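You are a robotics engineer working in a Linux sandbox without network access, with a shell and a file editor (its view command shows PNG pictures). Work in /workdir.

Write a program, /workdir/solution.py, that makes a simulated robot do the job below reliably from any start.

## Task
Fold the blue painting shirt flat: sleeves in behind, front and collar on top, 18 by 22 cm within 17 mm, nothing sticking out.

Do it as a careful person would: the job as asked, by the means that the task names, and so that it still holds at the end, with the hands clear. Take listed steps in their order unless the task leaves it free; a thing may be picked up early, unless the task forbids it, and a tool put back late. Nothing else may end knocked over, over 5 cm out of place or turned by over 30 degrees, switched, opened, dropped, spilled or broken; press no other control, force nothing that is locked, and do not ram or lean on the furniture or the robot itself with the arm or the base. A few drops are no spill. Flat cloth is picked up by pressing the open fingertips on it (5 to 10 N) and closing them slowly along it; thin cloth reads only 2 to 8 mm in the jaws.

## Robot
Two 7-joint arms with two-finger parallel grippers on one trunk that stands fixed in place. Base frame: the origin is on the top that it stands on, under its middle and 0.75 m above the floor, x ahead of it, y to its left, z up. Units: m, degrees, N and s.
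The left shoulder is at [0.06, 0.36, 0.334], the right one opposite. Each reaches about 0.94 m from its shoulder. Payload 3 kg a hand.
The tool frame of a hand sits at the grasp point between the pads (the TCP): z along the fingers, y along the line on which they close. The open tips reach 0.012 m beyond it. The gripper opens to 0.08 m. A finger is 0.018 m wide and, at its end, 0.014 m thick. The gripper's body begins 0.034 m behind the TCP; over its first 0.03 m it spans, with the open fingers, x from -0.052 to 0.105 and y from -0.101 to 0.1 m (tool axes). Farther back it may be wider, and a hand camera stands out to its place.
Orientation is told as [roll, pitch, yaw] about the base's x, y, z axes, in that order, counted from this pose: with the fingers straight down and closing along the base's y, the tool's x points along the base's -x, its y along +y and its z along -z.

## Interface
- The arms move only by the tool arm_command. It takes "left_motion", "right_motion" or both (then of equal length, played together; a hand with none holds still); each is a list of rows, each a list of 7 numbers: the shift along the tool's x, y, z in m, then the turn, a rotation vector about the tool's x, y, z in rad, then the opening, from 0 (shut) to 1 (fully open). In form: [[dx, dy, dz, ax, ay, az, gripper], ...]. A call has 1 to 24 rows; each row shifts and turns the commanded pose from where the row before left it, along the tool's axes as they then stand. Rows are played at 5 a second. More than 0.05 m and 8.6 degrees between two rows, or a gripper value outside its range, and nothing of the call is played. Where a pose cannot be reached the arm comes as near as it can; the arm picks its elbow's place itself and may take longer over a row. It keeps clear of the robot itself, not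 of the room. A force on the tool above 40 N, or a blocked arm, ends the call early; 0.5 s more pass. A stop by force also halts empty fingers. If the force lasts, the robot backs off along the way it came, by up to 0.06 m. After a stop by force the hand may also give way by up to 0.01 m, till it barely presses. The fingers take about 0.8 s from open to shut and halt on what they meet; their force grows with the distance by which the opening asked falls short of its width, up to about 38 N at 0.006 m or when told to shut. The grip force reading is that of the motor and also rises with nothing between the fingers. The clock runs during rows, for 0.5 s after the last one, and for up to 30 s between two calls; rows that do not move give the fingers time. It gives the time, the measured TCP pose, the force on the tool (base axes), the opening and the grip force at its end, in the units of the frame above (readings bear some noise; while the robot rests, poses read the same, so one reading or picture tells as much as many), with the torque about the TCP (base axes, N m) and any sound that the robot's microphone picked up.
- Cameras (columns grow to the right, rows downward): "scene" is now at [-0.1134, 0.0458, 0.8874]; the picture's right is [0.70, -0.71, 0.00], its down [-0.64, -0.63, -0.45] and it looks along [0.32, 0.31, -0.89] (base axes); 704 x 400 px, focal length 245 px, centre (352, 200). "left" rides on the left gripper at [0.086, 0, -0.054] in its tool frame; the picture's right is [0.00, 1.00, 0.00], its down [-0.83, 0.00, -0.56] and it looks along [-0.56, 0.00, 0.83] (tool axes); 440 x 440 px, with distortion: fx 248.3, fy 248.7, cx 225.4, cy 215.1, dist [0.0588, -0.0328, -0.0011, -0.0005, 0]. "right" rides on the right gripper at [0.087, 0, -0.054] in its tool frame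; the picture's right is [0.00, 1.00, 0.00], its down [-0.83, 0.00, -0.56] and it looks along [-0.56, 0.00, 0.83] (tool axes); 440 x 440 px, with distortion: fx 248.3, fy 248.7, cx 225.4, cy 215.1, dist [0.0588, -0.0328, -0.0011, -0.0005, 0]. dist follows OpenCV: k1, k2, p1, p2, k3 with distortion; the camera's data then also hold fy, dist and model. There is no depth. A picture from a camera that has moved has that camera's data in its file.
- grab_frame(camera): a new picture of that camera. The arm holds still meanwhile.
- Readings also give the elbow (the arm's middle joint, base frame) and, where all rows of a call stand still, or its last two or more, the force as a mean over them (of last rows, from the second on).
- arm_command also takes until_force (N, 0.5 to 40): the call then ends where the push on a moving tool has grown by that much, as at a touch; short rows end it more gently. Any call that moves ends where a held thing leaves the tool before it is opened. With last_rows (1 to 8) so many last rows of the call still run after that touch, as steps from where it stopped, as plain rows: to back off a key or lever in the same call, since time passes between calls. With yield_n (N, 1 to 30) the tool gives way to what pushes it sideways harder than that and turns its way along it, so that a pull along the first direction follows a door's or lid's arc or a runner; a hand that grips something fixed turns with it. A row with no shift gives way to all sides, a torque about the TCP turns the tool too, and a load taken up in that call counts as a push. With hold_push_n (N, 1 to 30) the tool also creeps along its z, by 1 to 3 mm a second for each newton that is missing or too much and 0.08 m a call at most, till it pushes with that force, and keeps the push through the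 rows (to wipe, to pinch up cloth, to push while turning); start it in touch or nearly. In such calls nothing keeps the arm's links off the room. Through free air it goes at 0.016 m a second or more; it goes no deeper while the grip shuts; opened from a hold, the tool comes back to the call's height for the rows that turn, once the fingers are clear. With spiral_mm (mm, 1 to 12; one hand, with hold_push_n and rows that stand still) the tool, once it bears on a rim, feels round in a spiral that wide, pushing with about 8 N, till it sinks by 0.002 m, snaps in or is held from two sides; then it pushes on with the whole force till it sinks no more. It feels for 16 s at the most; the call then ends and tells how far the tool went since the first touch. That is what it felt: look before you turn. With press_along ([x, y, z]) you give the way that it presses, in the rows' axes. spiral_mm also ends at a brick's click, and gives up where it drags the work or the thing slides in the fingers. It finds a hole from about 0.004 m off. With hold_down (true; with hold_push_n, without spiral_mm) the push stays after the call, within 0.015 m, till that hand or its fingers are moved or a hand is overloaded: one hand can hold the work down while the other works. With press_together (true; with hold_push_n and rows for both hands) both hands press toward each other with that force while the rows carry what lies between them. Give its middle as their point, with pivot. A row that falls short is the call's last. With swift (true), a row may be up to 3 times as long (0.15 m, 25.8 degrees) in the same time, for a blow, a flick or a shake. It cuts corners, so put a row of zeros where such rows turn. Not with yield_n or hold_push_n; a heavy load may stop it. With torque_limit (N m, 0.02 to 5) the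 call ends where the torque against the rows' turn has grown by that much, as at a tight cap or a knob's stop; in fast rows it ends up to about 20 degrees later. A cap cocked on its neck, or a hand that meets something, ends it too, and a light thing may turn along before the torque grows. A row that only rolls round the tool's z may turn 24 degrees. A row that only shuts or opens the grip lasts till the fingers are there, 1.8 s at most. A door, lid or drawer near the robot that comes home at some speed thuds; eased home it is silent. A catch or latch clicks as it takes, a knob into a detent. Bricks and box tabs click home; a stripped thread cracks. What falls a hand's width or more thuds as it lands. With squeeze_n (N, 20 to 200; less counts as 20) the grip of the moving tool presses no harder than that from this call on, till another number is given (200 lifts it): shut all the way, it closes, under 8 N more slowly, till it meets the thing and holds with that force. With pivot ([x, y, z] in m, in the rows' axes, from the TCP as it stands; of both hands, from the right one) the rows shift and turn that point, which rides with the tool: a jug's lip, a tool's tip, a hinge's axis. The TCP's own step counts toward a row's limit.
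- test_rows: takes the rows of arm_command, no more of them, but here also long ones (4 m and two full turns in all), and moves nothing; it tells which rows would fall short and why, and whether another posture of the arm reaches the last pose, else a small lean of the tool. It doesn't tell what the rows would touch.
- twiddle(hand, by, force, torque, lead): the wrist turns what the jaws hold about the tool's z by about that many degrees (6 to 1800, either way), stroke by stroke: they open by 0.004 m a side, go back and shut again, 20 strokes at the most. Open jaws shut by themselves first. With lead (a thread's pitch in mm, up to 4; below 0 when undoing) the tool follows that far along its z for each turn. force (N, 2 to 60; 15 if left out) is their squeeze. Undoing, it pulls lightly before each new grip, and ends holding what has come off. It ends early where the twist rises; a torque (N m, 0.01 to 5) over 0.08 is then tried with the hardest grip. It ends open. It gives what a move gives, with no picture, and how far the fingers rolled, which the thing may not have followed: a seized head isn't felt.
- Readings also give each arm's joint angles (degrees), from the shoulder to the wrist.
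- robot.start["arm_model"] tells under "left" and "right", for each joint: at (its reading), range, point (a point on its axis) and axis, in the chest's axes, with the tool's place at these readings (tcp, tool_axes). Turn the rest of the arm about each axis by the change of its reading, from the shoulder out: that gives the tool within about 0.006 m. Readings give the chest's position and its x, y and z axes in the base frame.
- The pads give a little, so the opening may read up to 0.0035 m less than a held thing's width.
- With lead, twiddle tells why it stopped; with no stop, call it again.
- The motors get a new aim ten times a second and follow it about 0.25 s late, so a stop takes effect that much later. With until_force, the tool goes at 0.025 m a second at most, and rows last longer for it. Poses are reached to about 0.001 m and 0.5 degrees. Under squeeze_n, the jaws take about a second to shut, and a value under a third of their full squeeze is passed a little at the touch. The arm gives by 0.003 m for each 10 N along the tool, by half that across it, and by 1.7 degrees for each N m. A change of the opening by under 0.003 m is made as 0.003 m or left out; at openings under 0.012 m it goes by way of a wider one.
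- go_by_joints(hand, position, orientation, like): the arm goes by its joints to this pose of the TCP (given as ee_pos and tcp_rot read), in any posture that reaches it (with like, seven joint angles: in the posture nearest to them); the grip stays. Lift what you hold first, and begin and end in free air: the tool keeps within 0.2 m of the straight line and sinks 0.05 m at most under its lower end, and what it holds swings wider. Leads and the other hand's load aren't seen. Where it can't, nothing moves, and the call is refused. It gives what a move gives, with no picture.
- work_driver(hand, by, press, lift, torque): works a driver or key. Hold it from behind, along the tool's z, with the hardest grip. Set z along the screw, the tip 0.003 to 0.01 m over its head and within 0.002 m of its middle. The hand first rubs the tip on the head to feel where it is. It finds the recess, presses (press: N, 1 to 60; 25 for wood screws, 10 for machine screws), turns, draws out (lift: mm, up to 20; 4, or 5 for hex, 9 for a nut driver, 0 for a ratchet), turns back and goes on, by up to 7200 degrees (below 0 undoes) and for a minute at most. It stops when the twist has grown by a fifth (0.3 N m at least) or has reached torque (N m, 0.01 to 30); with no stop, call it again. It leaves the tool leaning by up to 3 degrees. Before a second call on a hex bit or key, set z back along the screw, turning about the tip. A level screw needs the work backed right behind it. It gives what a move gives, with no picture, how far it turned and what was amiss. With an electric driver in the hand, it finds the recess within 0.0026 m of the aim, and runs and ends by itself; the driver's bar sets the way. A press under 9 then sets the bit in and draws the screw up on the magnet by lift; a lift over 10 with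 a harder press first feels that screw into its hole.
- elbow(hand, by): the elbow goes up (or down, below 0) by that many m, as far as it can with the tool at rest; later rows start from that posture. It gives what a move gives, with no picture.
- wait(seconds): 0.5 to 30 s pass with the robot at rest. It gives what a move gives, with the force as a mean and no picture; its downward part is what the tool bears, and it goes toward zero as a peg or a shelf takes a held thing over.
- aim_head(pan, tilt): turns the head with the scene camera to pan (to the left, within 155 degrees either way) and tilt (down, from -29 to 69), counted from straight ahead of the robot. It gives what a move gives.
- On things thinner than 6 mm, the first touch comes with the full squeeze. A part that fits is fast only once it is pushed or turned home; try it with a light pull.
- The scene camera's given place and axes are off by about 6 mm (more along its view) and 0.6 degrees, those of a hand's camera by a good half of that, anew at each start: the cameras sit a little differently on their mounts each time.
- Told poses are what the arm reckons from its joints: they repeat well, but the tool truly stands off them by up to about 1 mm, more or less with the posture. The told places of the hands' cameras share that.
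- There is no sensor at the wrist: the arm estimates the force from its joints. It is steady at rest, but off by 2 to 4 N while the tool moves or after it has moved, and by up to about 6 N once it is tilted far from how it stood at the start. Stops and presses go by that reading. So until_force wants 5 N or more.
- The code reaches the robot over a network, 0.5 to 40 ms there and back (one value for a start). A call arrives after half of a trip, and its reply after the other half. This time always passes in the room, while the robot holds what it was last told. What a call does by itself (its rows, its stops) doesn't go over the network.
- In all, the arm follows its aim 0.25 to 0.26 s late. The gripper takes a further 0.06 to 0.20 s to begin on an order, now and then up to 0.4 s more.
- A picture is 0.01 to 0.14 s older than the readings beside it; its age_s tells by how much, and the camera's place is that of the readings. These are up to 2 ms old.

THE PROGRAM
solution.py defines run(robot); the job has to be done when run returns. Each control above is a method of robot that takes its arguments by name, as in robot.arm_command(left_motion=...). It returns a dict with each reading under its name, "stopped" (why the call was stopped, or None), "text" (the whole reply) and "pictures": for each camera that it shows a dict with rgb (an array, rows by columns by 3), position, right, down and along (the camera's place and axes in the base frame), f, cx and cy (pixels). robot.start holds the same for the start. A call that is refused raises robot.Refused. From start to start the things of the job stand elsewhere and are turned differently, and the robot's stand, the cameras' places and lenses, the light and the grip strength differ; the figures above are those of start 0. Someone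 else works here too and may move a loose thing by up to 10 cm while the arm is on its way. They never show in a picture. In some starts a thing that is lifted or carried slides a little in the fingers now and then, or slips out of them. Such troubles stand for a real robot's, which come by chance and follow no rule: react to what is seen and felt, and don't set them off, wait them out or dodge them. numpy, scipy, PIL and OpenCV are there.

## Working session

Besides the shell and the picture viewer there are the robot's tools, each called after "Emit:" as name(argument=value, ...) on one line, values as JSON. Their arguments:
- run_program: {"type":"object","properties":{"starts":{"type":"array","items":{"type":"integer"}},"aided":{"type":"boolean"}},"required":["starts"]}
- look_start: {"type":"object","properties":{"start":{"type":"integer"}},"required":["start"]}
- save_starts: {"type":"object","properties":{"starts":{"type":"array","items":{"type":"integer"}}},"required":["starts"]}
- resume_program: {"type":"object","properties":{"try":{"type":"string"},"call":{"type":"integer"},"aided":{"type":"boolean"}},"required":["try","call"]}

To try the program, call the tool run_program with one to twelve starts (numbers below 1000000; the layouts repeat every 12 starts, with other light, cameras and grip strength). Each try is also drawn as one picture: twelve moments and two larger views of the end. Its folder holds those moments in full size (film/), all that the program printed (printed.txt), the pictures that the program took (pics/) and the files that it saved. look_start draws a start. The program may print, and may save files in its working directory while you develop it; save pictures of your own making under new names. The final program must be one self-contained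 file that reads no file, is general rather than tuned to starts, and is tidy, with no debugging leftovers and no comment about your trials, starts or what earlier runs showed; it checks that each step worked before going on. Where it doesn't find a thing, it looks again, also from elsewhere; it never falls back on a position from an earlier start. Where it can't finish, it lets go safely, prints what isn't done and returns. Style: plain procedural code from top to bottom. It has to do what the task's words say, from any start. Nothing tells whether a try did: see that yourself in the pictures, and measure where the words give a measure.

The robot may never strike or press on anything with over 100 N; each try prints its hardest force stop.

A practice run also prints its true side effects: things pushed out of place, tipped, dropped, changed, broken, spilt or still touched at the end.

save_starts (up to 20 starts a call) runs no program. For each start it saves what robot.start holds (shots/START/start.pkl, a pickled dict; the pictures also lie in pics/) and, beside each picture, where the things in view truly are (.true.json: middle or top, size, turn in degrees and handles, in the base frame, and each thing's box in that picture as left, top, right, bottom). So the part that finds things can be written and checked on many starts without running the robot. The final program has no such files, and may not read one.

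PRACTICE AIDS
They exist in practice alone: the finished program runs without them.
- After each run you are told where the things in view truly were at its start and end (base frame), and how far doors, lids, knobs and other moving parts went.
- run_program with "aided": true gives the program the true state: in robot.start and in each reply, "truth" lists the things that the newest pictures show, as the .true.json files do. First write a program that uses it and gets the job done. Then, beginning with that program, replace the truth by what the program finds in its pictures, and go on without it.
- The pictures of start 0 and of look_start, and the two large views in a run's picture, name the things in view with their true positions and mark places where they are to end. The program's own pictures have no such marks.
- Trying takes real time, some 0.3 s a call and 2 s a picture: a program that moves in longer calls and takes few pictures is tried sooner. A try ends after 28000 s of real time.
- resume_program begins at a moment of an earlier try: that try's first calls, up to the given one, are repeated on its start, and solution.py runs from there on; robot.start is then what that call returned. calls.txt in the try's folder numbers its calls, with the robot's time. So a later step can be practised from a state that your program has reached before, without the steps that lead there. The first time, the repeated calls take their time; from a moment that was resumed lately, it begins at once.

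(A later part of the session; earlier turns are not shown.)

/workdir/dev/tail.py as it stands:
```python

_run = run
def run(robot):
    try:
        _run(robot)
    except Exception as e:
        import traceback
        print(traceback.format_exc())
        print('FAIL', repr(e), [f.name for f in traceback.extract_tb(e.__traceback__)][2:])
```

View /workdir/runs/020_start7/film.png

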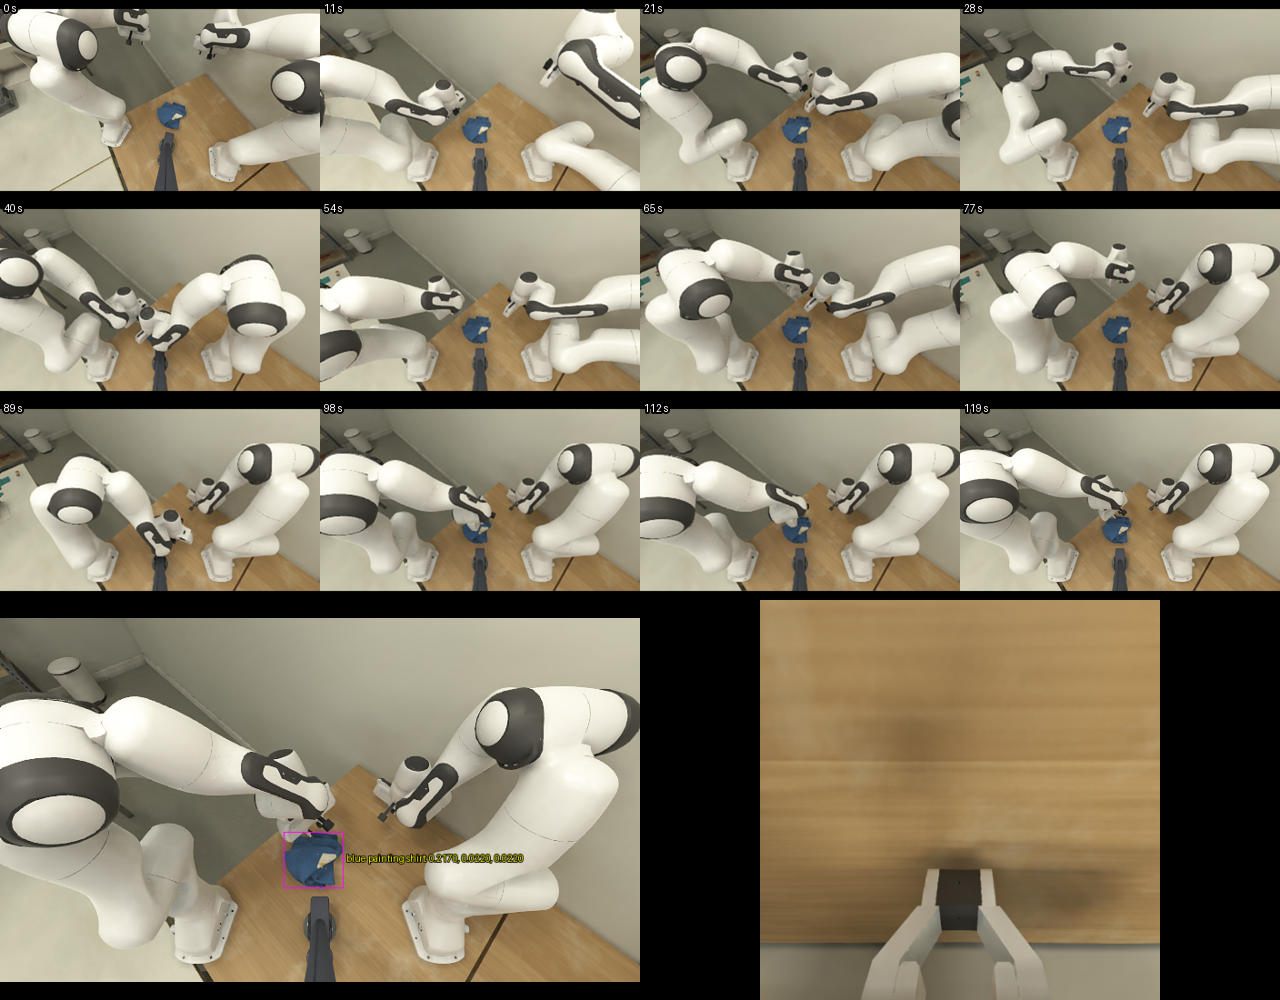

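```bash
cd /workdir; ls; ls dev runs; cat dev/mk.sh; cat dev/core.py
```

```text
dev
log.txt
pics
runs
shots
solution.py
start0
dev:
core.py
dbg.py
e1.py
e2.py
lib0.py
mk.sh
sh.py
steps.py
tab.py
tail.py
tv.py
vis.py

runs:
002_start1
003_start0
004_start0
005_start0
006_start0
007_start0
008_start0
009_start0
010_start0
011_start0
012_start7
013_start7
014_start0
014_start4
014_start7
015_start0
015_start1
015_start3
015_start4
015_start5
015_start7
016_start5
017_start5
018_start0
018_start1
018_start2
018_start3
018_start4
018_start5
018_start6
018_start7
019_start0
019_start1
019_start2
019_start3
019_start4
019_start5
019_start6
019_start7
020_start0
020_start7
#!/bin/sh
cd /workdir; cat dev/core.py dev/steps.py dev/dbg.py dev/$1.py dev/tail.py > solution.py; python -c "import solution"; python -m pyflakes solution.py 2>/dev/null | grep -v redefinition; date
"""Spread a crumpled shirt out on the table, face down, and fold it to 18 by 22 cm.

Places are given in the table's frame, from its far corner: u runs away from the wall,
v away from the free edge, z up. Headings are degrees from u toward v.
A hand's pose is [u, v, z, heading, lean, roll, opening]: the heading is where its camera
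stands out, lean tips the wrist away from the camera, roll tips it toward heading + 90.
"""
import cv2
import numpy as np
from scipy.spatial.transform import Rotation

FOLDED_WIDTH, FOLDED_LENGTH, TOLERANCE = 0.18, 0.22, 0.017
SHIRT_WIDTH, SHIRT_LENGTH, SHIRT_SPAN = 0.32, 0.44, 0.52

HANDS = ("left", "right")
OTHER = {"left": "right", "right": "left"}
SHOULDER = {"left": (0.06, 0.36), "right": (0.06, -0.36)}
YAW_RANGE = {"left": (-205, 85), "right": (-85, 205)}
PARK = {"left": (0.37, 0.36, 0.42, -30), "right": (0.30, -0.32, 0.45, 45)}
FULL_OPENING = 0.08
CAMERA_IN_TOOL = np.array([0.086, 0.0, -0.054])
CAMERA_LEAN = 34.0
FINGER_ROW = 283
PIXEL = 0.001
TIP_OPENING, TIP_INSET = 0.024, 0.009
EDGE_OPENING, EDGE_INSET = 0.032, 0.005

state = {}


# ---------------------------------------------------------------- frames

def require(condition, complaint):
    if not condition:
        raise RuntimeError(complaint)


def unit(heading):
    return np.array([np.cos(np.radians(heading)), np.sin(np.radians(heading))])


def heading_of(vector):
    return float(np.degrees(np.arctan2(vector[1], vector[0])))


def normalised(vector):
    return vector / max(np.linalg.norm(vector), 1e-9)


def set_table(corner, heading):
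    state["corner"] = np.append(corner, 0.0)
    state["heading"] = heading
    state["axes"] = Rotation.from_euler("z", heading, degrees=True).as_matrix()


def to_base(point):
    return state["corner"] + np.asarray(point) @ state["axes"].T


def to_table(point):
    point = np.asarray(point, float)
    size = len(point)
    return (point - state["corner"][:size]) @ state["axes"][:size, :size]


def yaw_of(heading):
    return heading + state["heading"] - 180.0


def heading_for(yaw):
    return yaw - state["heading"] + 180.0


def tool_axes(pose):
    angles = [pose[5], pose[4], yaw_of(pose[3])]
    return Rotation.from_euler("xyz", angles, degrees=True).as_matrix() @ np.diag([-1.0, 1.0, -1.0])


def pose_at(place, z, heading, opening=0.0, lean=0.0, roll=0.0):
    return np.array([place[0], place[1], z, heading, lean, roll, opening], float)


def pose_now(hand):
    roll, lean, yaw = state["reading"][hand + "_tcp_rot"]
    lowest = np.mean(YAW_RANGE[hand]) - 180.0
    yaw = (yaw - lowest) % 360.0 + lowest
    place = to_table(state["reading"][hand + "_ee_pos"])
    return pose_at(place, place[2], heading_for(yaw), state["opening"][hand], lean, roll)


def changed(pose, place=None, z=None, heading=None, opening=None):
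    pose = pose.copy()
    for index, value in ((slice(0, 2), place), (2, z), (3, heading), (6, opening)):
        if value is not None:
            pose[index] = value
    return pose


# ---------------------------------------------------------------- moving

def command(rows, **options):
    """Plays rows, given for each hand, and returns why they were stopped, or None."""
    motions = {hand + "_motion": np.array(rows[hand], float).tolist() for hand in rows}
    state["reading"] = state["robot"].arm_command(**motions, **options)
    for hand in rows:
        state["opening"][hand] = rows[hand][-1][6] * FULL_OPENING
    return state["reading"]["stopped"]


def row_between(start, end):
    axes = tool_axes(start)
    shift = axes.T @ (to_base(end[:3]) - to_base(start[:3]))
    turn = Rotation.from_matrix(axes.T @ tool_axes(end)).as_rotvec()
    return [*shift, *turn, min(max(end[6] / FULL_OPENING, 0.0), 1.0)]


def rows_through(ways, step, rest):
    """Rows that lead each hand through its list of poses, all hands in time with each other."""
    poses = {hand: [pose_now(hand)] for hand in ways}
    for leg in range(max(len(way) for way in ways.values())):
        starts = {hand: poses[hand][-1] for hand in ways}
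        changes = {hand: way[min(leg, len(way) - 1)] - starts[hand] for hand, way in ways.items()}
        count = max(max(np.linalg.norm(c[:3]) / step, np.linalg.norm(c[3:5]) / 7.5 + abs(c[5]) / 7.5)
                    for c in changes.values())
        count = max(1, int(np.ceil(count)))
        for hand in ways:
            for share in np.arange(1, count + 1) / count:
                poses[hand].append(changed(starts[hand] + share * changes[hand],
                                           opening=starts[hand][6] + changes[hand][6]))
    for hand in ways:
        poses[hand] += [poses[hand][-1]] * rest
    return {hand: [row_between(a, b) for a, b in zip(way, way[1:])] for hand, way in poses.items()}


def move(ways, step=0.047, rest=0):
    """Moves the hands through their poses and makes sure that they arrive."""
    rows = rows_through(ways, step, rest)
    for first in range(0, len(next(iter(rows.values()))), 24):
        stopped = command({hand: rows[hand][first:first + 24] for hand in rows})
        require(not stopped, "a move was stopped: %s" % stopped)
    ends = {hand: way[-1:] for hand, way in ways.items()}
    if shortfall(ends) > 0.008:
        command({hand: rows[:24] for hand, rows in rows_through(ends, step, 0).items()})
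        require(shortfall(ends) < 0.02, "a hand fell short of its aim")


def shortfall(ends):
    return max(np.linalg.norm(pose_now(hand)[:3] - way[-1][:3]) for hand, way in ends.items())


def swing(hand, pose):
    """Takes a hand to a pose in free air by its joints, which leaves the arm in its plain posture."""
    tcp, yaw = to_base(pose[:3]), yaw_of(pose[3])
    side = 1 if hand == "right" else -1
    azimuth = heading_of(tcp[:2] - SHOULDER[hand])
    try:
        state["reading"] = state["robot"].go_by_joints(
            hand=hand, position=tcp.tolist(), orientation=[pose[5], pose[4], (yaw + 180) % 360 - 180],
            like=[side * azimuth, -10, 0, 130, 0, 60, side * (azimuth - yaw)])
    except state["robot"].Refused:
        move({hand: [changed(pose, opening=state["opening"][hand])]})
    require(shortfall({hand: [pose]}) < 0.02, "a hand fell short of its aim")


def in_free_air(pose):
    return changed(pose, place=(max(pose[0], 0.22), pose[1]), z=max(pose[2], 0.15))


def go_to(hand, pose):
    """Takes an empty hand to a pose, or to a point clear of the cloth over it."""
    now, over = pose_now(hand), changed(pose, z=max(pose[2], 0.15))
    if np.abs(over - now)[:3].max() < 0.005 and np.abs(over - now)[3:6].max() < 2:
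        return
    if np.abs(in_free_air(now) - now).max() > 0.01:
        move({hand: [changed(now, z=max(now[2], 0.09)), in_free_air(now)]})
    swing(hand, in_free_air(over))
    if np.abs(in_free_air(over) - over).max() > 0.002:
        move({hand: [over]})


def raise_elbows():
    for hand in HANDS:
        if abs(state["reading"][hand + "_joint angles"][2]) > 15:
            state["reading"] = state["robot"].elbow(hand=hand, by=0.2)


def park_pose(hand):
    x, y, z, yaw = PARK[hand]
    return pose_at(to_table([x, y]), z, heading_for(yaw), FULL_OPENING)


def holds(hand):
    return state["opening"][hand] == 0.0 and state["reading"][hand + "_grip_width"] > 0.0007


def carry(ways, step=0.035, rest=0):
    """Moves hands that hold the shirt and makes sure that they still do."""
    move(ways, step, rest)
    require(all(holds(hand) for hand in ways), "the shirt slipped out of the fingers")


def pinch(poses):
    """Presses the open fingertips on the cloth at these poses and shuts them along it."""
    move({hand: [changed(pose, z=0.06), changed(pose, z=pose[2] + 0.014)] for hand, pose in poses.items()})
    command(rows_through({hand: [changed(pose, z=0.011)] for hand, pose in poses.items()}, 0.005, 0),
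            until_force=6)
    command({hand: [[0, 0, 0, 0, 0, 0, opening / FULL_OPENING]
                    for opening in (pose[6], *np.linspace(pose[6], 0.0125, 5), 0.0, 0.0)]
             for hand, pose in poses.items()}, hold_push_n=7)
    return [hand for hand in poses if not holds(hand)]


def let_go(*hands, opening=0.03):
    """Opens the hands and draws them straight up."""
    opened = {hand: changed(pose_now(hand), opening=opening) for hand in hands}
    move({hand: [pose, pose, changed(pose, z=pose[2] + 0.03), changed(pose, z=pose[2] + 0.07)]
          for hand, pose in opened.items()})


def hand_fits(hand, pose):
    """Whether the hand keeps clear of the wall, the mast and the arms' feet, within its reach."""
    rim = [(x, y, z) for x in (-0.04, 0.035) for y in (-0.101, 0.0, 0.101) for z in (-0.035, -0.1)]
    rim += [(0.105, y, z) for y in (-0.025, 0.025) for z in (-0.035, -0.08)]
    rim += [(*(0.065 * unit(angle)), -0.2) for angle in range(0, 360, 45)]
    axes, tcp = tool_axes(pose), to_base(pose[:3])
    rim = (tcp + np.array(rim) @ axes.T)[:, :2]
    wrist = (tcp - 0.21 * axes[:, 2])[:2]
    return (YAW_RANGE[hand][0] <= yaw_of(pose[3]) <= YAW_RANGE[hand][1]
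            and min(to_table(point)[0] for point in rim) > 0.015
            and np.linalg.norm(rim, axis=1).min() > 0.07
            and all(np.linalg.norm(rim - foot, axis=1).min() > 0.11 for foot in SHOULDER.values())
            and np.linalg.norm(wrist - SHOULDER[hand]) > 0.255)


def grasp_pose(hand, place, heading, opening):
    """The pose for a pinch at this place that fits, with its heading nearest to the one wished."""
    for turn in sorted(range(-180, 180, 15), key=abs):
        for lean in (0, 20):
            for lap in (0, -360, 360):
                pose = pose_at(place, 0.014, heading + turn + lap, opening, lean)
                if hand_fits(hand, pose):
                    return pose
    return None


# ---------------------------------------------------------------- seeing

def picture(camera):
    return state["robot"].grab_frame(camera=camera)["pictures"][camera]


def sample(shot, points):
    """The picture's colours at these base points, and where it shows them."""
    rays = points - shot["position"]
    depth = rays @ shot["along"]
    x, y = (rays @ shot[axis] / np.maximum(depth, 1e-3) for axis in ("right", "down"))
    rows, columns = shot["rgb"].shape[:2]
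    if "dist" in shot:
        k1, k2, p1, p2, k3 = shot["dist"]
        r2 = np.minimum(x * x + y * y, 2.0)
        bulge = 1 + r2 * (k1 + r2 * (k2 + r2 * k3))
        x, y = (x * bulge + 2 * p1 * x * y + p2 * (r2 + 2 * x * x),
                y * bulge + 2 * p2 * x * y + p1 * (r2 + 2 * y * y))
        rows = FINGER_ROW
    column = (shot["cx"] + shot["f"] * x).astype(np.float32)
    row = (shot["cy"] + shot.get("fy", shot["f"]) * y).astype(np.float32)
    seen = (depth > 0.02) & (column > 0) & (column < columns - 1) & (row > 0) & (row < rows - 1)
    rgb = cv2.GaussianBlur(np.asarray(shot["rgb"], np.float32), (0, 0), 0.7)
    return cv2.remap(rgb, column, row, cv2.INTER_LINEAR), seen


def grid(low, high):
    first, second = (np.arange(a, b, PIXEL) for a, b in zip(low, high))
    return np.stack(np.meshgrid(first, second, indexing="ij"), axis=-1)


def blueness(rgb):
    return (rgb[..., 2] - rgb[..., 0]) / (rgb[..., 2] + rgb[..., 0] + 12.0)


def largest_patch(mask):
    count, labels, stats, _ = cv2.connectedComponentsWithStats(mask.astype(np.uint8))
    return labels == 1 + np.argmax(stats[1:, cv2.CC_STAT_AREA]) if count > 1 else mask


def cloth_in(shot, places, points):
    """The shirt in a picture, on a grid of places that lie at these base points, or None."""
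    rgb, seen = sample(shot, points)
    blue = blueness(rgb)
    sure = cv2.morphologyEx(((blue > 0.2) & seen).astype(np.uint8), cv2.MORPH_OPEN, np.ones((4, 4), np.uint8))
    near = cv2.dilate(sure, np.ones((11, 11), np.uint8)) > 0
    mask = largest_patch(near & seen & (blue > 0.06))
    if mask.sum() * PIXEL ** 2 < 0.0003:
        return None
    contour = max(cv2.findContours(mask.astype(np.uint8), cv2.RETR_EXTERNAL, cv2.CHAIN_APPROX_NONE)[0], key=len)
    filled = cv2.drawContours(np.zeros(mask.shape, np.uint8), [contour], 0, 1, cv2.FILLED) > 0
    rim = contour[:, 0, 1], contour[:, 0, 0]
    cut = cv2.dilate((~seen).astype(np.uint8), np.ones((5, 5), np.uint8))[rim] > 0
    return {"inside": places[filled], "outline": places[rim][~cut], "whole": cut.sum() < 15,
            "area": filled.sum() * PIXEL ** 2, "print": (filled & (blue < 0.03)).sum() * PIXEL ** 2}


def cloth_on_table(shot, z=0.003):
    places = grid((-0.01, -0.15), (0.78, 0.62))
    return cloth_in(shot, places, to_base(np.dstack([places, np.full(places.shape[:2], z)])))


def view_pose(place, height, heading):
    """The pose in which the hand's camera looks straight down from over this place."""
    pose = pose_at(place, height, heading, FULL_OPENING, CAMERA_LEAN)
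    pose[:3] -= state["axes"].T @ tool_axes(pose) @ CAMERA_IN_TOOL
    return pose


def fit_line(points):
    """A point on the line that most of these points follow, and its direction."""
    line = cv2.fitLine(points.astype(np.float32) / PIXEL, cv2.DIST_L1, 0, 0.01, 0.01).ravel().astype(float)
    return line[2:] * PIXEL, line[:2]


def table_in(shot):
    """The table's far corner and the heading of u in the base frame, or None."""
    places = grid((0.2, -0.45), (0.9, 0.4))
    rgb, seen = sample(shot, np.dstack([places, np.zeros(places.shape[:2])]))
    blue = blueness(rgb)
    wood = (blue < -0.17) & seen
    wood = largest_patch(cv2.morphologyEx(wood.astype(np.uint8), cv2.MORPH_OPEN, np.ones((5, 5), np.uint8)))
    columns = np.flatnonzero(wood.any(axis=0))
    if len(columns) < 300:
        return None
    rows = wood.shape[0] - 1 - np.argmax(wood[::-1, columns], axis=0)
    ahead = np.minimum(rows + 6, wood.shape[0] - 1)
    rim = places[rows, columns][seen[ahead, columns] & (blue[ahead, columns] < 0.1)]
    offsets = rim[:, 1] - rim[np.argmax(rim[:, 0]), 1] if len(rim) else np.zeros(0)
    sides = [rim[(offsets * sign > 0.01) & (offsets * sign < 0.27)] for sign in (1, -1)]
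    if min(len(side) for side in sides) < 80:
        return None
    (on_edge, along_edge), (on_wall, along_wall) = (fit_line(side) for side in sides)
    if abs(along_edge @ along_wall) > 0.08:
        return None
    reach = np.linalg.solve(np.column_stack([along_edge, -along_wall]), on_wall - on_edge)[0]
    return on_edge + reach * along_edge, heading_of(along_edge * np.sign(along_edge[1]))


def find_table():
    """Finds the table's corner with the head's camera, then more exactly with a hand's."""
    set_table(np.zeros(2), 180.0)
    move({hand: [park_pose(hand)] for hand in HANDS})
    for pan, tilt in ((0, 58), (-12, 50), (12, 66)):
        state["reading"] = state["robot"].aim_head(pan=pan, tilt=tilt)
        table = table_in(picture("scene"))
        if table:
            break
    require(table, "the table's corner is not to be seen")
    set_table(*table)
    go_to("left", view_pose((0.27, 0.06), 0.45, 90))
    finer = table_in(picture("left"))
    if finer and np.linalg.norm(finer[0] - table[0]) < 0.035:
        set_table(*finer)


def survey(z=0.003):
    """Looks at the whole shirt from above, with both hands empty."""
    go_to("right", park_pose("right"))
    go_to("left", view_pose((0.34, 0.07), 0.48, 90))
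    shirt = cloth_on_table(picture("left"), z)
    for place in ((0.34, -0.02), (0.42, 0.14)):
        if shirt and shirt["whole"]:
            break
        go_to("left", view_pose(place, 0.58, 90))
        shirt = cloth_on_table(picture("left"), z)
    shirt = shirt or cloth_on_table(picture("scene"), z)
    require(shirt, "the shirt is not to be seen")
    return shirt
```

```bash
cd /workdir; cat dev/steps.py; echo ------; cat dev/dbg.py; echo ------; cat dev/e1.py; echo ------; cat dev/tail.py
```

```text
# ---------------------------------------------------------------- opening the shirt out

def tip_toward(shirt, direction, near=None, radius=0.035):
    """The outline's farthest point in a direction, near a place if one is given."""
    outline = shirt["outline"]
    if near is not None:
        outline = outline[np.linalg.norm(outline - near, axis=1) < radius]
    if len(outline) == 0:
        return None
    reach = outline @ direction
    return outline[reach > reach.max() - 0.001].mean(axis=0)


def outward_at(shirt, tip):
    """The direction in which the cloth points at a tip of its outline."""
    inside = shirt["inside"]
    return normalised(tip - inside[np.linalg.norm(inside - tip, axis=1) < 0.035].mean(axis=0))


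def take_tip(hand, shirt, tip):
    """Pinches a tip of the shirt after a close look at it; tells whether the hand holds it."""
    outward = outward_at(shirt, tip)
    pose = grasp_pose(hand, tip - TIP_INSET * outward, heading_of(outward), TIP_OPENING)
    require(pose is not None, "a tip of the shirt is out of reach")
    go_to(hand, pose)
    move({hand: [changed(pose, z=0.10)]})
    close = cloth_on_table(picture(hand))
    seen = tip_toward(close, outward, tip) if close else None
    if seen is None or np.linalg.norm(seen - tip) > 0.025:
        return False
    if pinch({hand: changed(pose, place=seen - TIP_INSET * outward, z=0.02)}):
        let_go(hand)
        return False
    return True


def tips_of(shirt):
    """The corners of the shirt's hull that lie on the table, those that stand out most first."""
    hull = cv2.convexHull((shirt["outline"] / PIXEL).astype(np.float32))
    tips = cv2.approxPolyDP(hull, 6, True)[:, 0].astype(float) * PIXEL
    middle = shirt["inside"].mean(axis=0)
    return sorted((tip for tip in tips if tip[1] > 0.015), key=lambda tip: -np.linalg.norm(tip - middle))


def take_first_tip(wanted=None):
    """The left hand takes the tip that stands out most, or the one nearest to a wanted place."""
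    for attempt in range(5):
        shirt = survey()
        tips = [tip for tip in tips_of(shirt) if grasp_pose("left", tip, 0, 0.04) is not None]
        require(tips, "no tip of the shirt is within reach")
        if wanted is not None:
            tips.sort(key=lambda tip: np.linalg.norm(tip - wanted))
        if take_tip("left", shirt, tips[max(attempt - 2, 0) % len(tips)]):
            return
    require(False, "the shirt could not be picked up")


def trail_from_left_hand():
    """Lets the shirt hang from the left hand and lays it out in a line, far end first."""
    now = pose_now("left")
    over = np.clip(now[:2], (0.2, 0.15), (0.42, 0.22))
    carry({"left": [changed(now, z=0.08), changed(now, place=over, z=0.45)]}, step=0.045)
    swing("left", pose_at((0.15, 0.19), 0.56, -20))
    carry({"left": [pose_at((0.16, 0.19), 0.53, -20), pose_at((0.54, 0.02), 0.11, -20, lean=15)]})


def take_far_end(hand, view, direction):
    """Takes the end of the trailing shirt that lies farthest in a direction."""
    for attempt in range(3):
        go_to(hand, view)
        shirt = cloth_on_table(picture(hand))
        require(shirt, "the shirt's far end is not to be seen")
        if take_tip(hand, shirt, tip_toward(shirt, direction)):
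            return
    require(False, "the shirt's far end could not be picked up")


def pair(middle, z, span, across, leans=(0.0, 0.0)):
    """Poses of both hands about a middle, the left one toward the heading across, cameras outward."""
    return {hand: pose_at(middle + span / 2 * unit(heading), z, heading, lean=lean)
            for hand, heading, lean in zip(HANDS, (across, across + 180.0), leans)}


def through(*pairs):
    return {hand: [poses[hand] for poses in pairs] for hand in HANDS}


def span_now():
    return np.linalg.norm(pose_now("left")[:3] - pose_now("right")[:3])


def hold_up():
    """Holds the shirt up before the head's camera, pulled taut between the hands."""
    middle, across = to_table([0.35, -0.01]), heading_for(-90.0)
    raised = {hand: changed(pose_now(hand), z=max(pose_now(hand)[2], 0.11)) for hand in HANDS}
    carry(through(raised, pair(middle, 0.52, min(span_now(), 0.42), across)), step=0.04)
    command(rows_through(through(pair(middle, 0.52, SHIRT_SPAN, across)), 0.01, 0), until_force=5)
    carry(through(pair(middle, 0.52, span_now() - 0.012, across)), rest=2)


def lay_out_lower_edge(depth):
    """Lays the lowest part of the held shirt flat by the free edge, and the rest behind it."""
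    span = span_now()
    u, leans = 0.105 + span / 2, (20, 20)
    carry(through(pair((u, 0.05), depth + 0.05, span, 0, leans)), rest=2)
    carry(through(pair((u, 0.06), depth, span, 0, leans), pair((u, 0.10), depth - 0.02, span, 0, leans),
                  pair((u - 0.01, 0.20), depth - 0.13, span - 0.04, 0, leans),
                  pair((u - 0.02, 0.21), 0.07, span - 0.1, 0, leans)))


def hem_corners(shirt):
    """The corners of the edge that lies nearest to the table's free edge, for each hand."""
    return {"left": tip_toward(shirt, unit(-60)), "right": tip_toward(shirt, unit(-120))}


def take_hem():
    shirt = survey()
    corners = hem_corners(shirt)
    hem = corners["left"] - corners["right"]
    print("hem", corners, np.linalg.norm(hem))
    require(abs(np.linalg.norm(hem) - SHIRT_WIDTH) < 0.05, "the hem does not lie open")
    across = heading_of(hem)
    middle = (corners["left"] + corners["right"]) / 2 + EDGE_INSET * unit(across + 90)
    poses = pair(middle, 0.014, np.linalg.norm(hem) - 0.028, across)
    poses = {hand: changed(pose, opening=EDGE_OPENING) for hand, pose in poses.items()}
    for hand in HANDS:
        go_to(hand, poses[hand])
    require(not pinch(poses), "the hem could not be picked up")
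    return middle, across


def lay_flat(middle, across):
    """Lifts the shirt by its hem and swings it out flat, with the hem toward the wall."""
    span, v = SHIRT_WIDTH - 0.032, 0.19
    start = np.array([0.36, v])
    turns = [pair(middle + share * (start - middle), 0.47, span, across + share * (-90 - across), (0, 15 * share))
             for share in (0.33, 0.67, 1.0)]
    carry(through(pair(middle, 0.05, span_now(), across), pair(middle + (0, 0.06), 0.40, span, across), *turns),
          step=0.04)
    raise_elbows()
    way = [(0.36, 0.47, 15), (0.5, 0.46, 15), (0.5, 0.425, 15), (0.48, 0.39, 15), (0.3, 0.21, 25), (0.115, 0.032, 25)]
    carry(through(*(pair((u, v), z, span, -90, (0, lean)) for u, z, lean in way)), step=0.048)
    let_go(*HANDS)


def hanging_shirt():
    """The shirt between the hands, by distance from the right hand and depth under the hands."""
    start, end = (to_base(pose_now(hand)[:3]) for hand in ("right", "left"))
    places = grid((-0.15, -0.04), (span_now() + 0.15, min(start[2], 0.56)))
    points = start + places[..., :1] * normalised(end - start) - places[..., 1:] * np.array([0.0, 0.0, 1.0])
    shirt = cloth_in(picture("scene"), places, points)
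    require(shirt, "the shirt is not to be seen between the hands")
    return shirt


def begin(robot):
    state["robot"] = robot
    state["reading"] = robot.start
    state["opening"] = {hand: FULL_OPENING for hand in HANDS}



# ---------------------------------------------------------------- folding

def lying_lengthwise(shirt):
    """The shirt in its own frame: s runs from the hem to the collar, t from its far side to its near one."""
    outline = shirt["outline"]
    hem = np.percentile(outline[:, 0], 5)
    band = outline[(outline[:, 0] > hem + 0.04) & (outline[:, 0] < hem + 0.22)]
    sides = [band[sign * (band[:, 1] - band[:, 1].mean()) > 0] for sign in (-1, 1)]
    require(min(len(side) for side in sides) > 100, "the shirt does not lie lengthwise")
    (far, along), (near, along_near) = (fit_line(side) for side in sides)
    along, along_near = along * np.sign(along[0]), along_near * np.sign(along_near[0])
    axes = np.array([along, unit(heading_of(along) + 90)])
    local = (outline - far) @ axes.T
    width = (near - far) @ axes[1]
    hem = np.median(local[(local[:, 0] < 0) & (np.abs(local[:, 1] - width / 2) < 0.4 * width), 0])
    origin = far + hem * along
    return {"origin": origin, "axes": axes, "heading": heading_of(along), "width": width,
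            "taper": heading_of(along_near) - heading_of(along), "length": local[:, 0].max() - hem,
            "outline": (outline - origin) @ axes.T, "inside": (shirt["inside"] - origin) @ axes.T,
            "area": shirt["area"], "print": shirt["print"]}


def place_on(shirt, s, t):
    return shirt["origin"] + np.array([s, t]) @ shirt["axes"]


def edge_at(shirt, axis, value, sign):
    """How far the shirt reaches, one way or the other, where its s (axis 0) or t (axis 1) has this value."""
    inside = shirt["inside"]
    reach = inside[np.abs(inside[:, axis] - value) < 0.004, 1 - axis]
    require(len(reach), "the shirt does not lie as it should")
    return sign * (sign * reach).max()


def take_pair(poses):
    for hand in HANDS:
        go_to(hand, poses[hand])
    require(not pinch(poses), "an edge of the shirt could not be picked up")


def arc_over(starts, ends, height, low):
    """Carries both hands over from their starts to their ends, on arcs this high for each unit of their length."""
    ways = {}
    for hand in HANDS:
        pose, stretch = pose_now(hand), ends[hand] - starts[hand]
        ways[hand] = [changed(pose, place=starts[hand] + (1 - np.cos(angle)) / 2 * stretch,
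                              z=0.02 + (low - 0.02) * angle / np.pi + height * np.linalg.norm(stretch) * np.sin(angle))
                      for angle in np.linspace(0, np.pi, 9)[1:]]
    carry(ways, step=0.03)


def side_pinches(shirt, sign, middle, limit):
    """Where to pinch a side, as s and t: the right hand by the hem, the left one high on the sleeve."""
    inside = shirt["inside"]
    upper = inside[inside[:, 0] > 0.33]
    t = middle + sign * min((sign * (upper[:, 1] - middle)).max() - 0.012, limit)
    return {"left": np.array([edge_at(shirt, 1, t - sign * 0.012, 1) - 0.022, t]),
            "right": np.array([0.018, edge_at(shirt, 0, 0.025, sign) - sign * EDGE_INSET])}


def fold_far_side(shirt):
    """Draws the shirt by its far side to where the rest can be reached, and folds that side over."""
    middle = shirt["width"] / 2
    spots = side_pinches(shirt, -1, middle, min(0.2, place_on(shirt, 0.35, middle)[1] - 0.024))
    print("spots", spots)
    take_pair({hand: pose_at(place_on(shirt, *spots[hand]), 0.016, shirt["heading"], EDGE_OPENING) for hand in HANDS})
    crease = middle - FOLDED_WIDTH / 2
    held = {hand: spots[hand] + (0, EDGE_OPENING / 2) for hand in HANDS}
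    origin = np.array([0.10, 0.115 - middle])
    starts = {hand: origin + held[hand] for hand in HANDS}
    ends = {hand: origin + (held[hand][0], 2 * crease - held[hand][1]) for hand in HANDS}
    carry({hand: [changed(pose_now(hand), z=0.024), pose_at(starts[hand], 0.024, 0)] for hand in HANDS}, step=0.015)
    arc_over(starts, ends, 0.4, 0.028)
    let_go(*HANDS)


def fold_near_side(shirt):
    spots = side_pinches(shirt, 1, FOLDED_WIDTH / 2, 0.19)
    print("spots", spots)
    headings = {"left": shirt["heading"] - 160, "right": shirt["heading"]}
    take_pair({hand: pose_at(place_on(shirt, *spots[hand]), 0.016, headings[hand], EDGE_OPENING) for hand in HANDS})
    held = {hand: spots[hand] - (0, EDGE_OPENING / 2) for hand in HANDS}
    starts = {hand: place_on(shirt, *held[hand]) for hand in HANDS}
    ends = {hand: place_on(shirt, held[hand][0], 2 * FOLDED_WIDTH - held[hand][1]) for hand in HANDS}
    arc_over(starts, ends, 0.4, 0.03)
    let_go(*HANDS)


def fold_in_half(shirt):
    """Takes the shoulders over to the hem."""
    sides = {"left": edge_at(shirt, 0, 0.38, -1) + 0.02, "right": edge_at(shirt, 0, 0.38, 1) - 0.02}
    spots = {hand: np.array([edge_at(shirt, 1, t, 1) - 0.016, t]) for hand, t in sides.items()}
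    print("spots", spots)
    take_pair({hand: pose_at(place_on(shirt, *spots[hand]), 0.018, shirt["heading"] + turn, 0.04)
               for hand, turn in zip(HANDS, (-90, 90))})
    held = {hand: spots[hand] - (0.02, 0) for hand in HANDS}
    starts = {hand: place_on(shirt, *held[hand]) for hand in HANDS}
    ends = {hand: place_on(shirt, shirt["length"] - held[hand][0], held[hand][1]) for hand in HANDS}
    arc_over(starts, ends, 0.42, 0.032)
    let_go(*HANDS)


def folded_size(shirt):
    (_, _), size, _ = cv2.minAreaRect((shirt["outline"] / PIXEL).astype(np.float32))
    return np.sort(size) * PIXEL
------

import time, json
T0 = time.time()
_print = print
_log = open('log.txt', 'w')
def print(*a):
    _print(*a, file=_log, flush=True)
    if str(a[0]).startswith(('TABLE [0.6', 'FINAL', 'FAIL', 'Not done', 'Starting')): _print(*a)
_command = command
def command(rows, **options):
    r = _command(rows, **options)
    x = state['reading']
    print('%5.1f/%3.0f n=%d %s' % (x['clock'], time.time() - T0, len(next(iter(rows.values()))), ','.join(options)),
          *['| %s %s F%s w%.1f g%.0f J3=%.0f' % (h[0], ' '.join('%.3f' % v for v in pose_now(h)[:3]) + ' %.0f' % pose_now(h)[3], np.round(x[h + '_wrist_force']).astype(int), 1000 * x[h + '_grip_width'], x[h + '_grip_force'], x[h + '_joint angles'][2]) for h in rows], (r or '')[:100])
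    return r
_picture = picture
def picture(camera):
    r = state['robot'].grab_frame(camera=camera)
    for t in r.get('truth', []):
        if 'shirt' in t['name'] and 'axes' in state:
            print('      truth', camera, [np.round(to_table(p), 3).tolist() for p in t['own_corners'] + [t['neck']]], t['lies_open'], t['top_z'])
            state['truth'] = t
    return r['pictures'][camera]
_set_table = set_table
def set_table(corner, heading):
    print('TABLE', list(map(float, corner)), heading)
    _set_table(corner, heading)
def resume(robot, corner, heading):
    begin(robot); set_table(np.array(corner), heading)
    for h in HANDS:
        w = robot.start[h + '_grip_width']
        state['opening'][h] = 0.0 if w < 0.015 else w


_swing = swing
def swing(hand, pose):
    before = state['reading'][hand + '_joint angles']
    try:
        _swing(hand, pose)
    except RuntimeError:
        print('SWING FAILED', hand, pose, before, state['reading']['text'])
        raise
    x = state['reading']
    print('%5.1f/%3.0f swing' % (x['clock'], time.time() - T0), hand, np.round(pose_now(hand), 3).tolist(), x[hand + '_joint angles'], x['stopped'] or '', '' if 'go_by' in x['text'] or True else 'X')

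_raise_elbows = raise_elbows
def raise_elbows():
    _raise_elbows()
    print('%5.1f elbows' % state['reading']['clock'], [state['reading'][h + '_joint angles'] for h in HANDS])
_lying = lying_lengthwise
def lying_lengthwise(shirt):
    r = _lying(shirt)
    print('LYING', {k: np.round(v, 4).tolist() for k, v in r.items() if k not in ('outline', 'inside', 'axes')})
    return r
------
def run(robot):
    begin(robot)
    find_table()
    take_first_tip()
    trail_from_left_hand()
    take_far_end("right", view_pose((0.22, 0.14), 0.30, 90), unit(170))
    hold_up()
    s = hanging_shirt()
    print('span', span_now(), s['area'], s['print'], s['outline'].max(0))
    if span_now() < 0.43: return
    lay_out_lower_edge(s['outline'].max(0)[1])
    let_go(*HANDS)
    lay_flat(*take_hem())
    fold_far_side(lying_lengthwise(survey()))
    fold_near_side(lying_lengthwise(survey()))
    fold_in_half(lying_lengthwise(survey()))
    s = survey(0.012)
    print('FINAL', folded_size(s), s['area'], s['print'])
------

_run = run
def run(robot):
    try:
        _run(robot)
    except Exception as e:
        import traceback
        print(traceback.format_exc())
        print('FAIL', repr(e), [f.name for f in traceback.extract_tb(e.__traceback__)][2:])
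```

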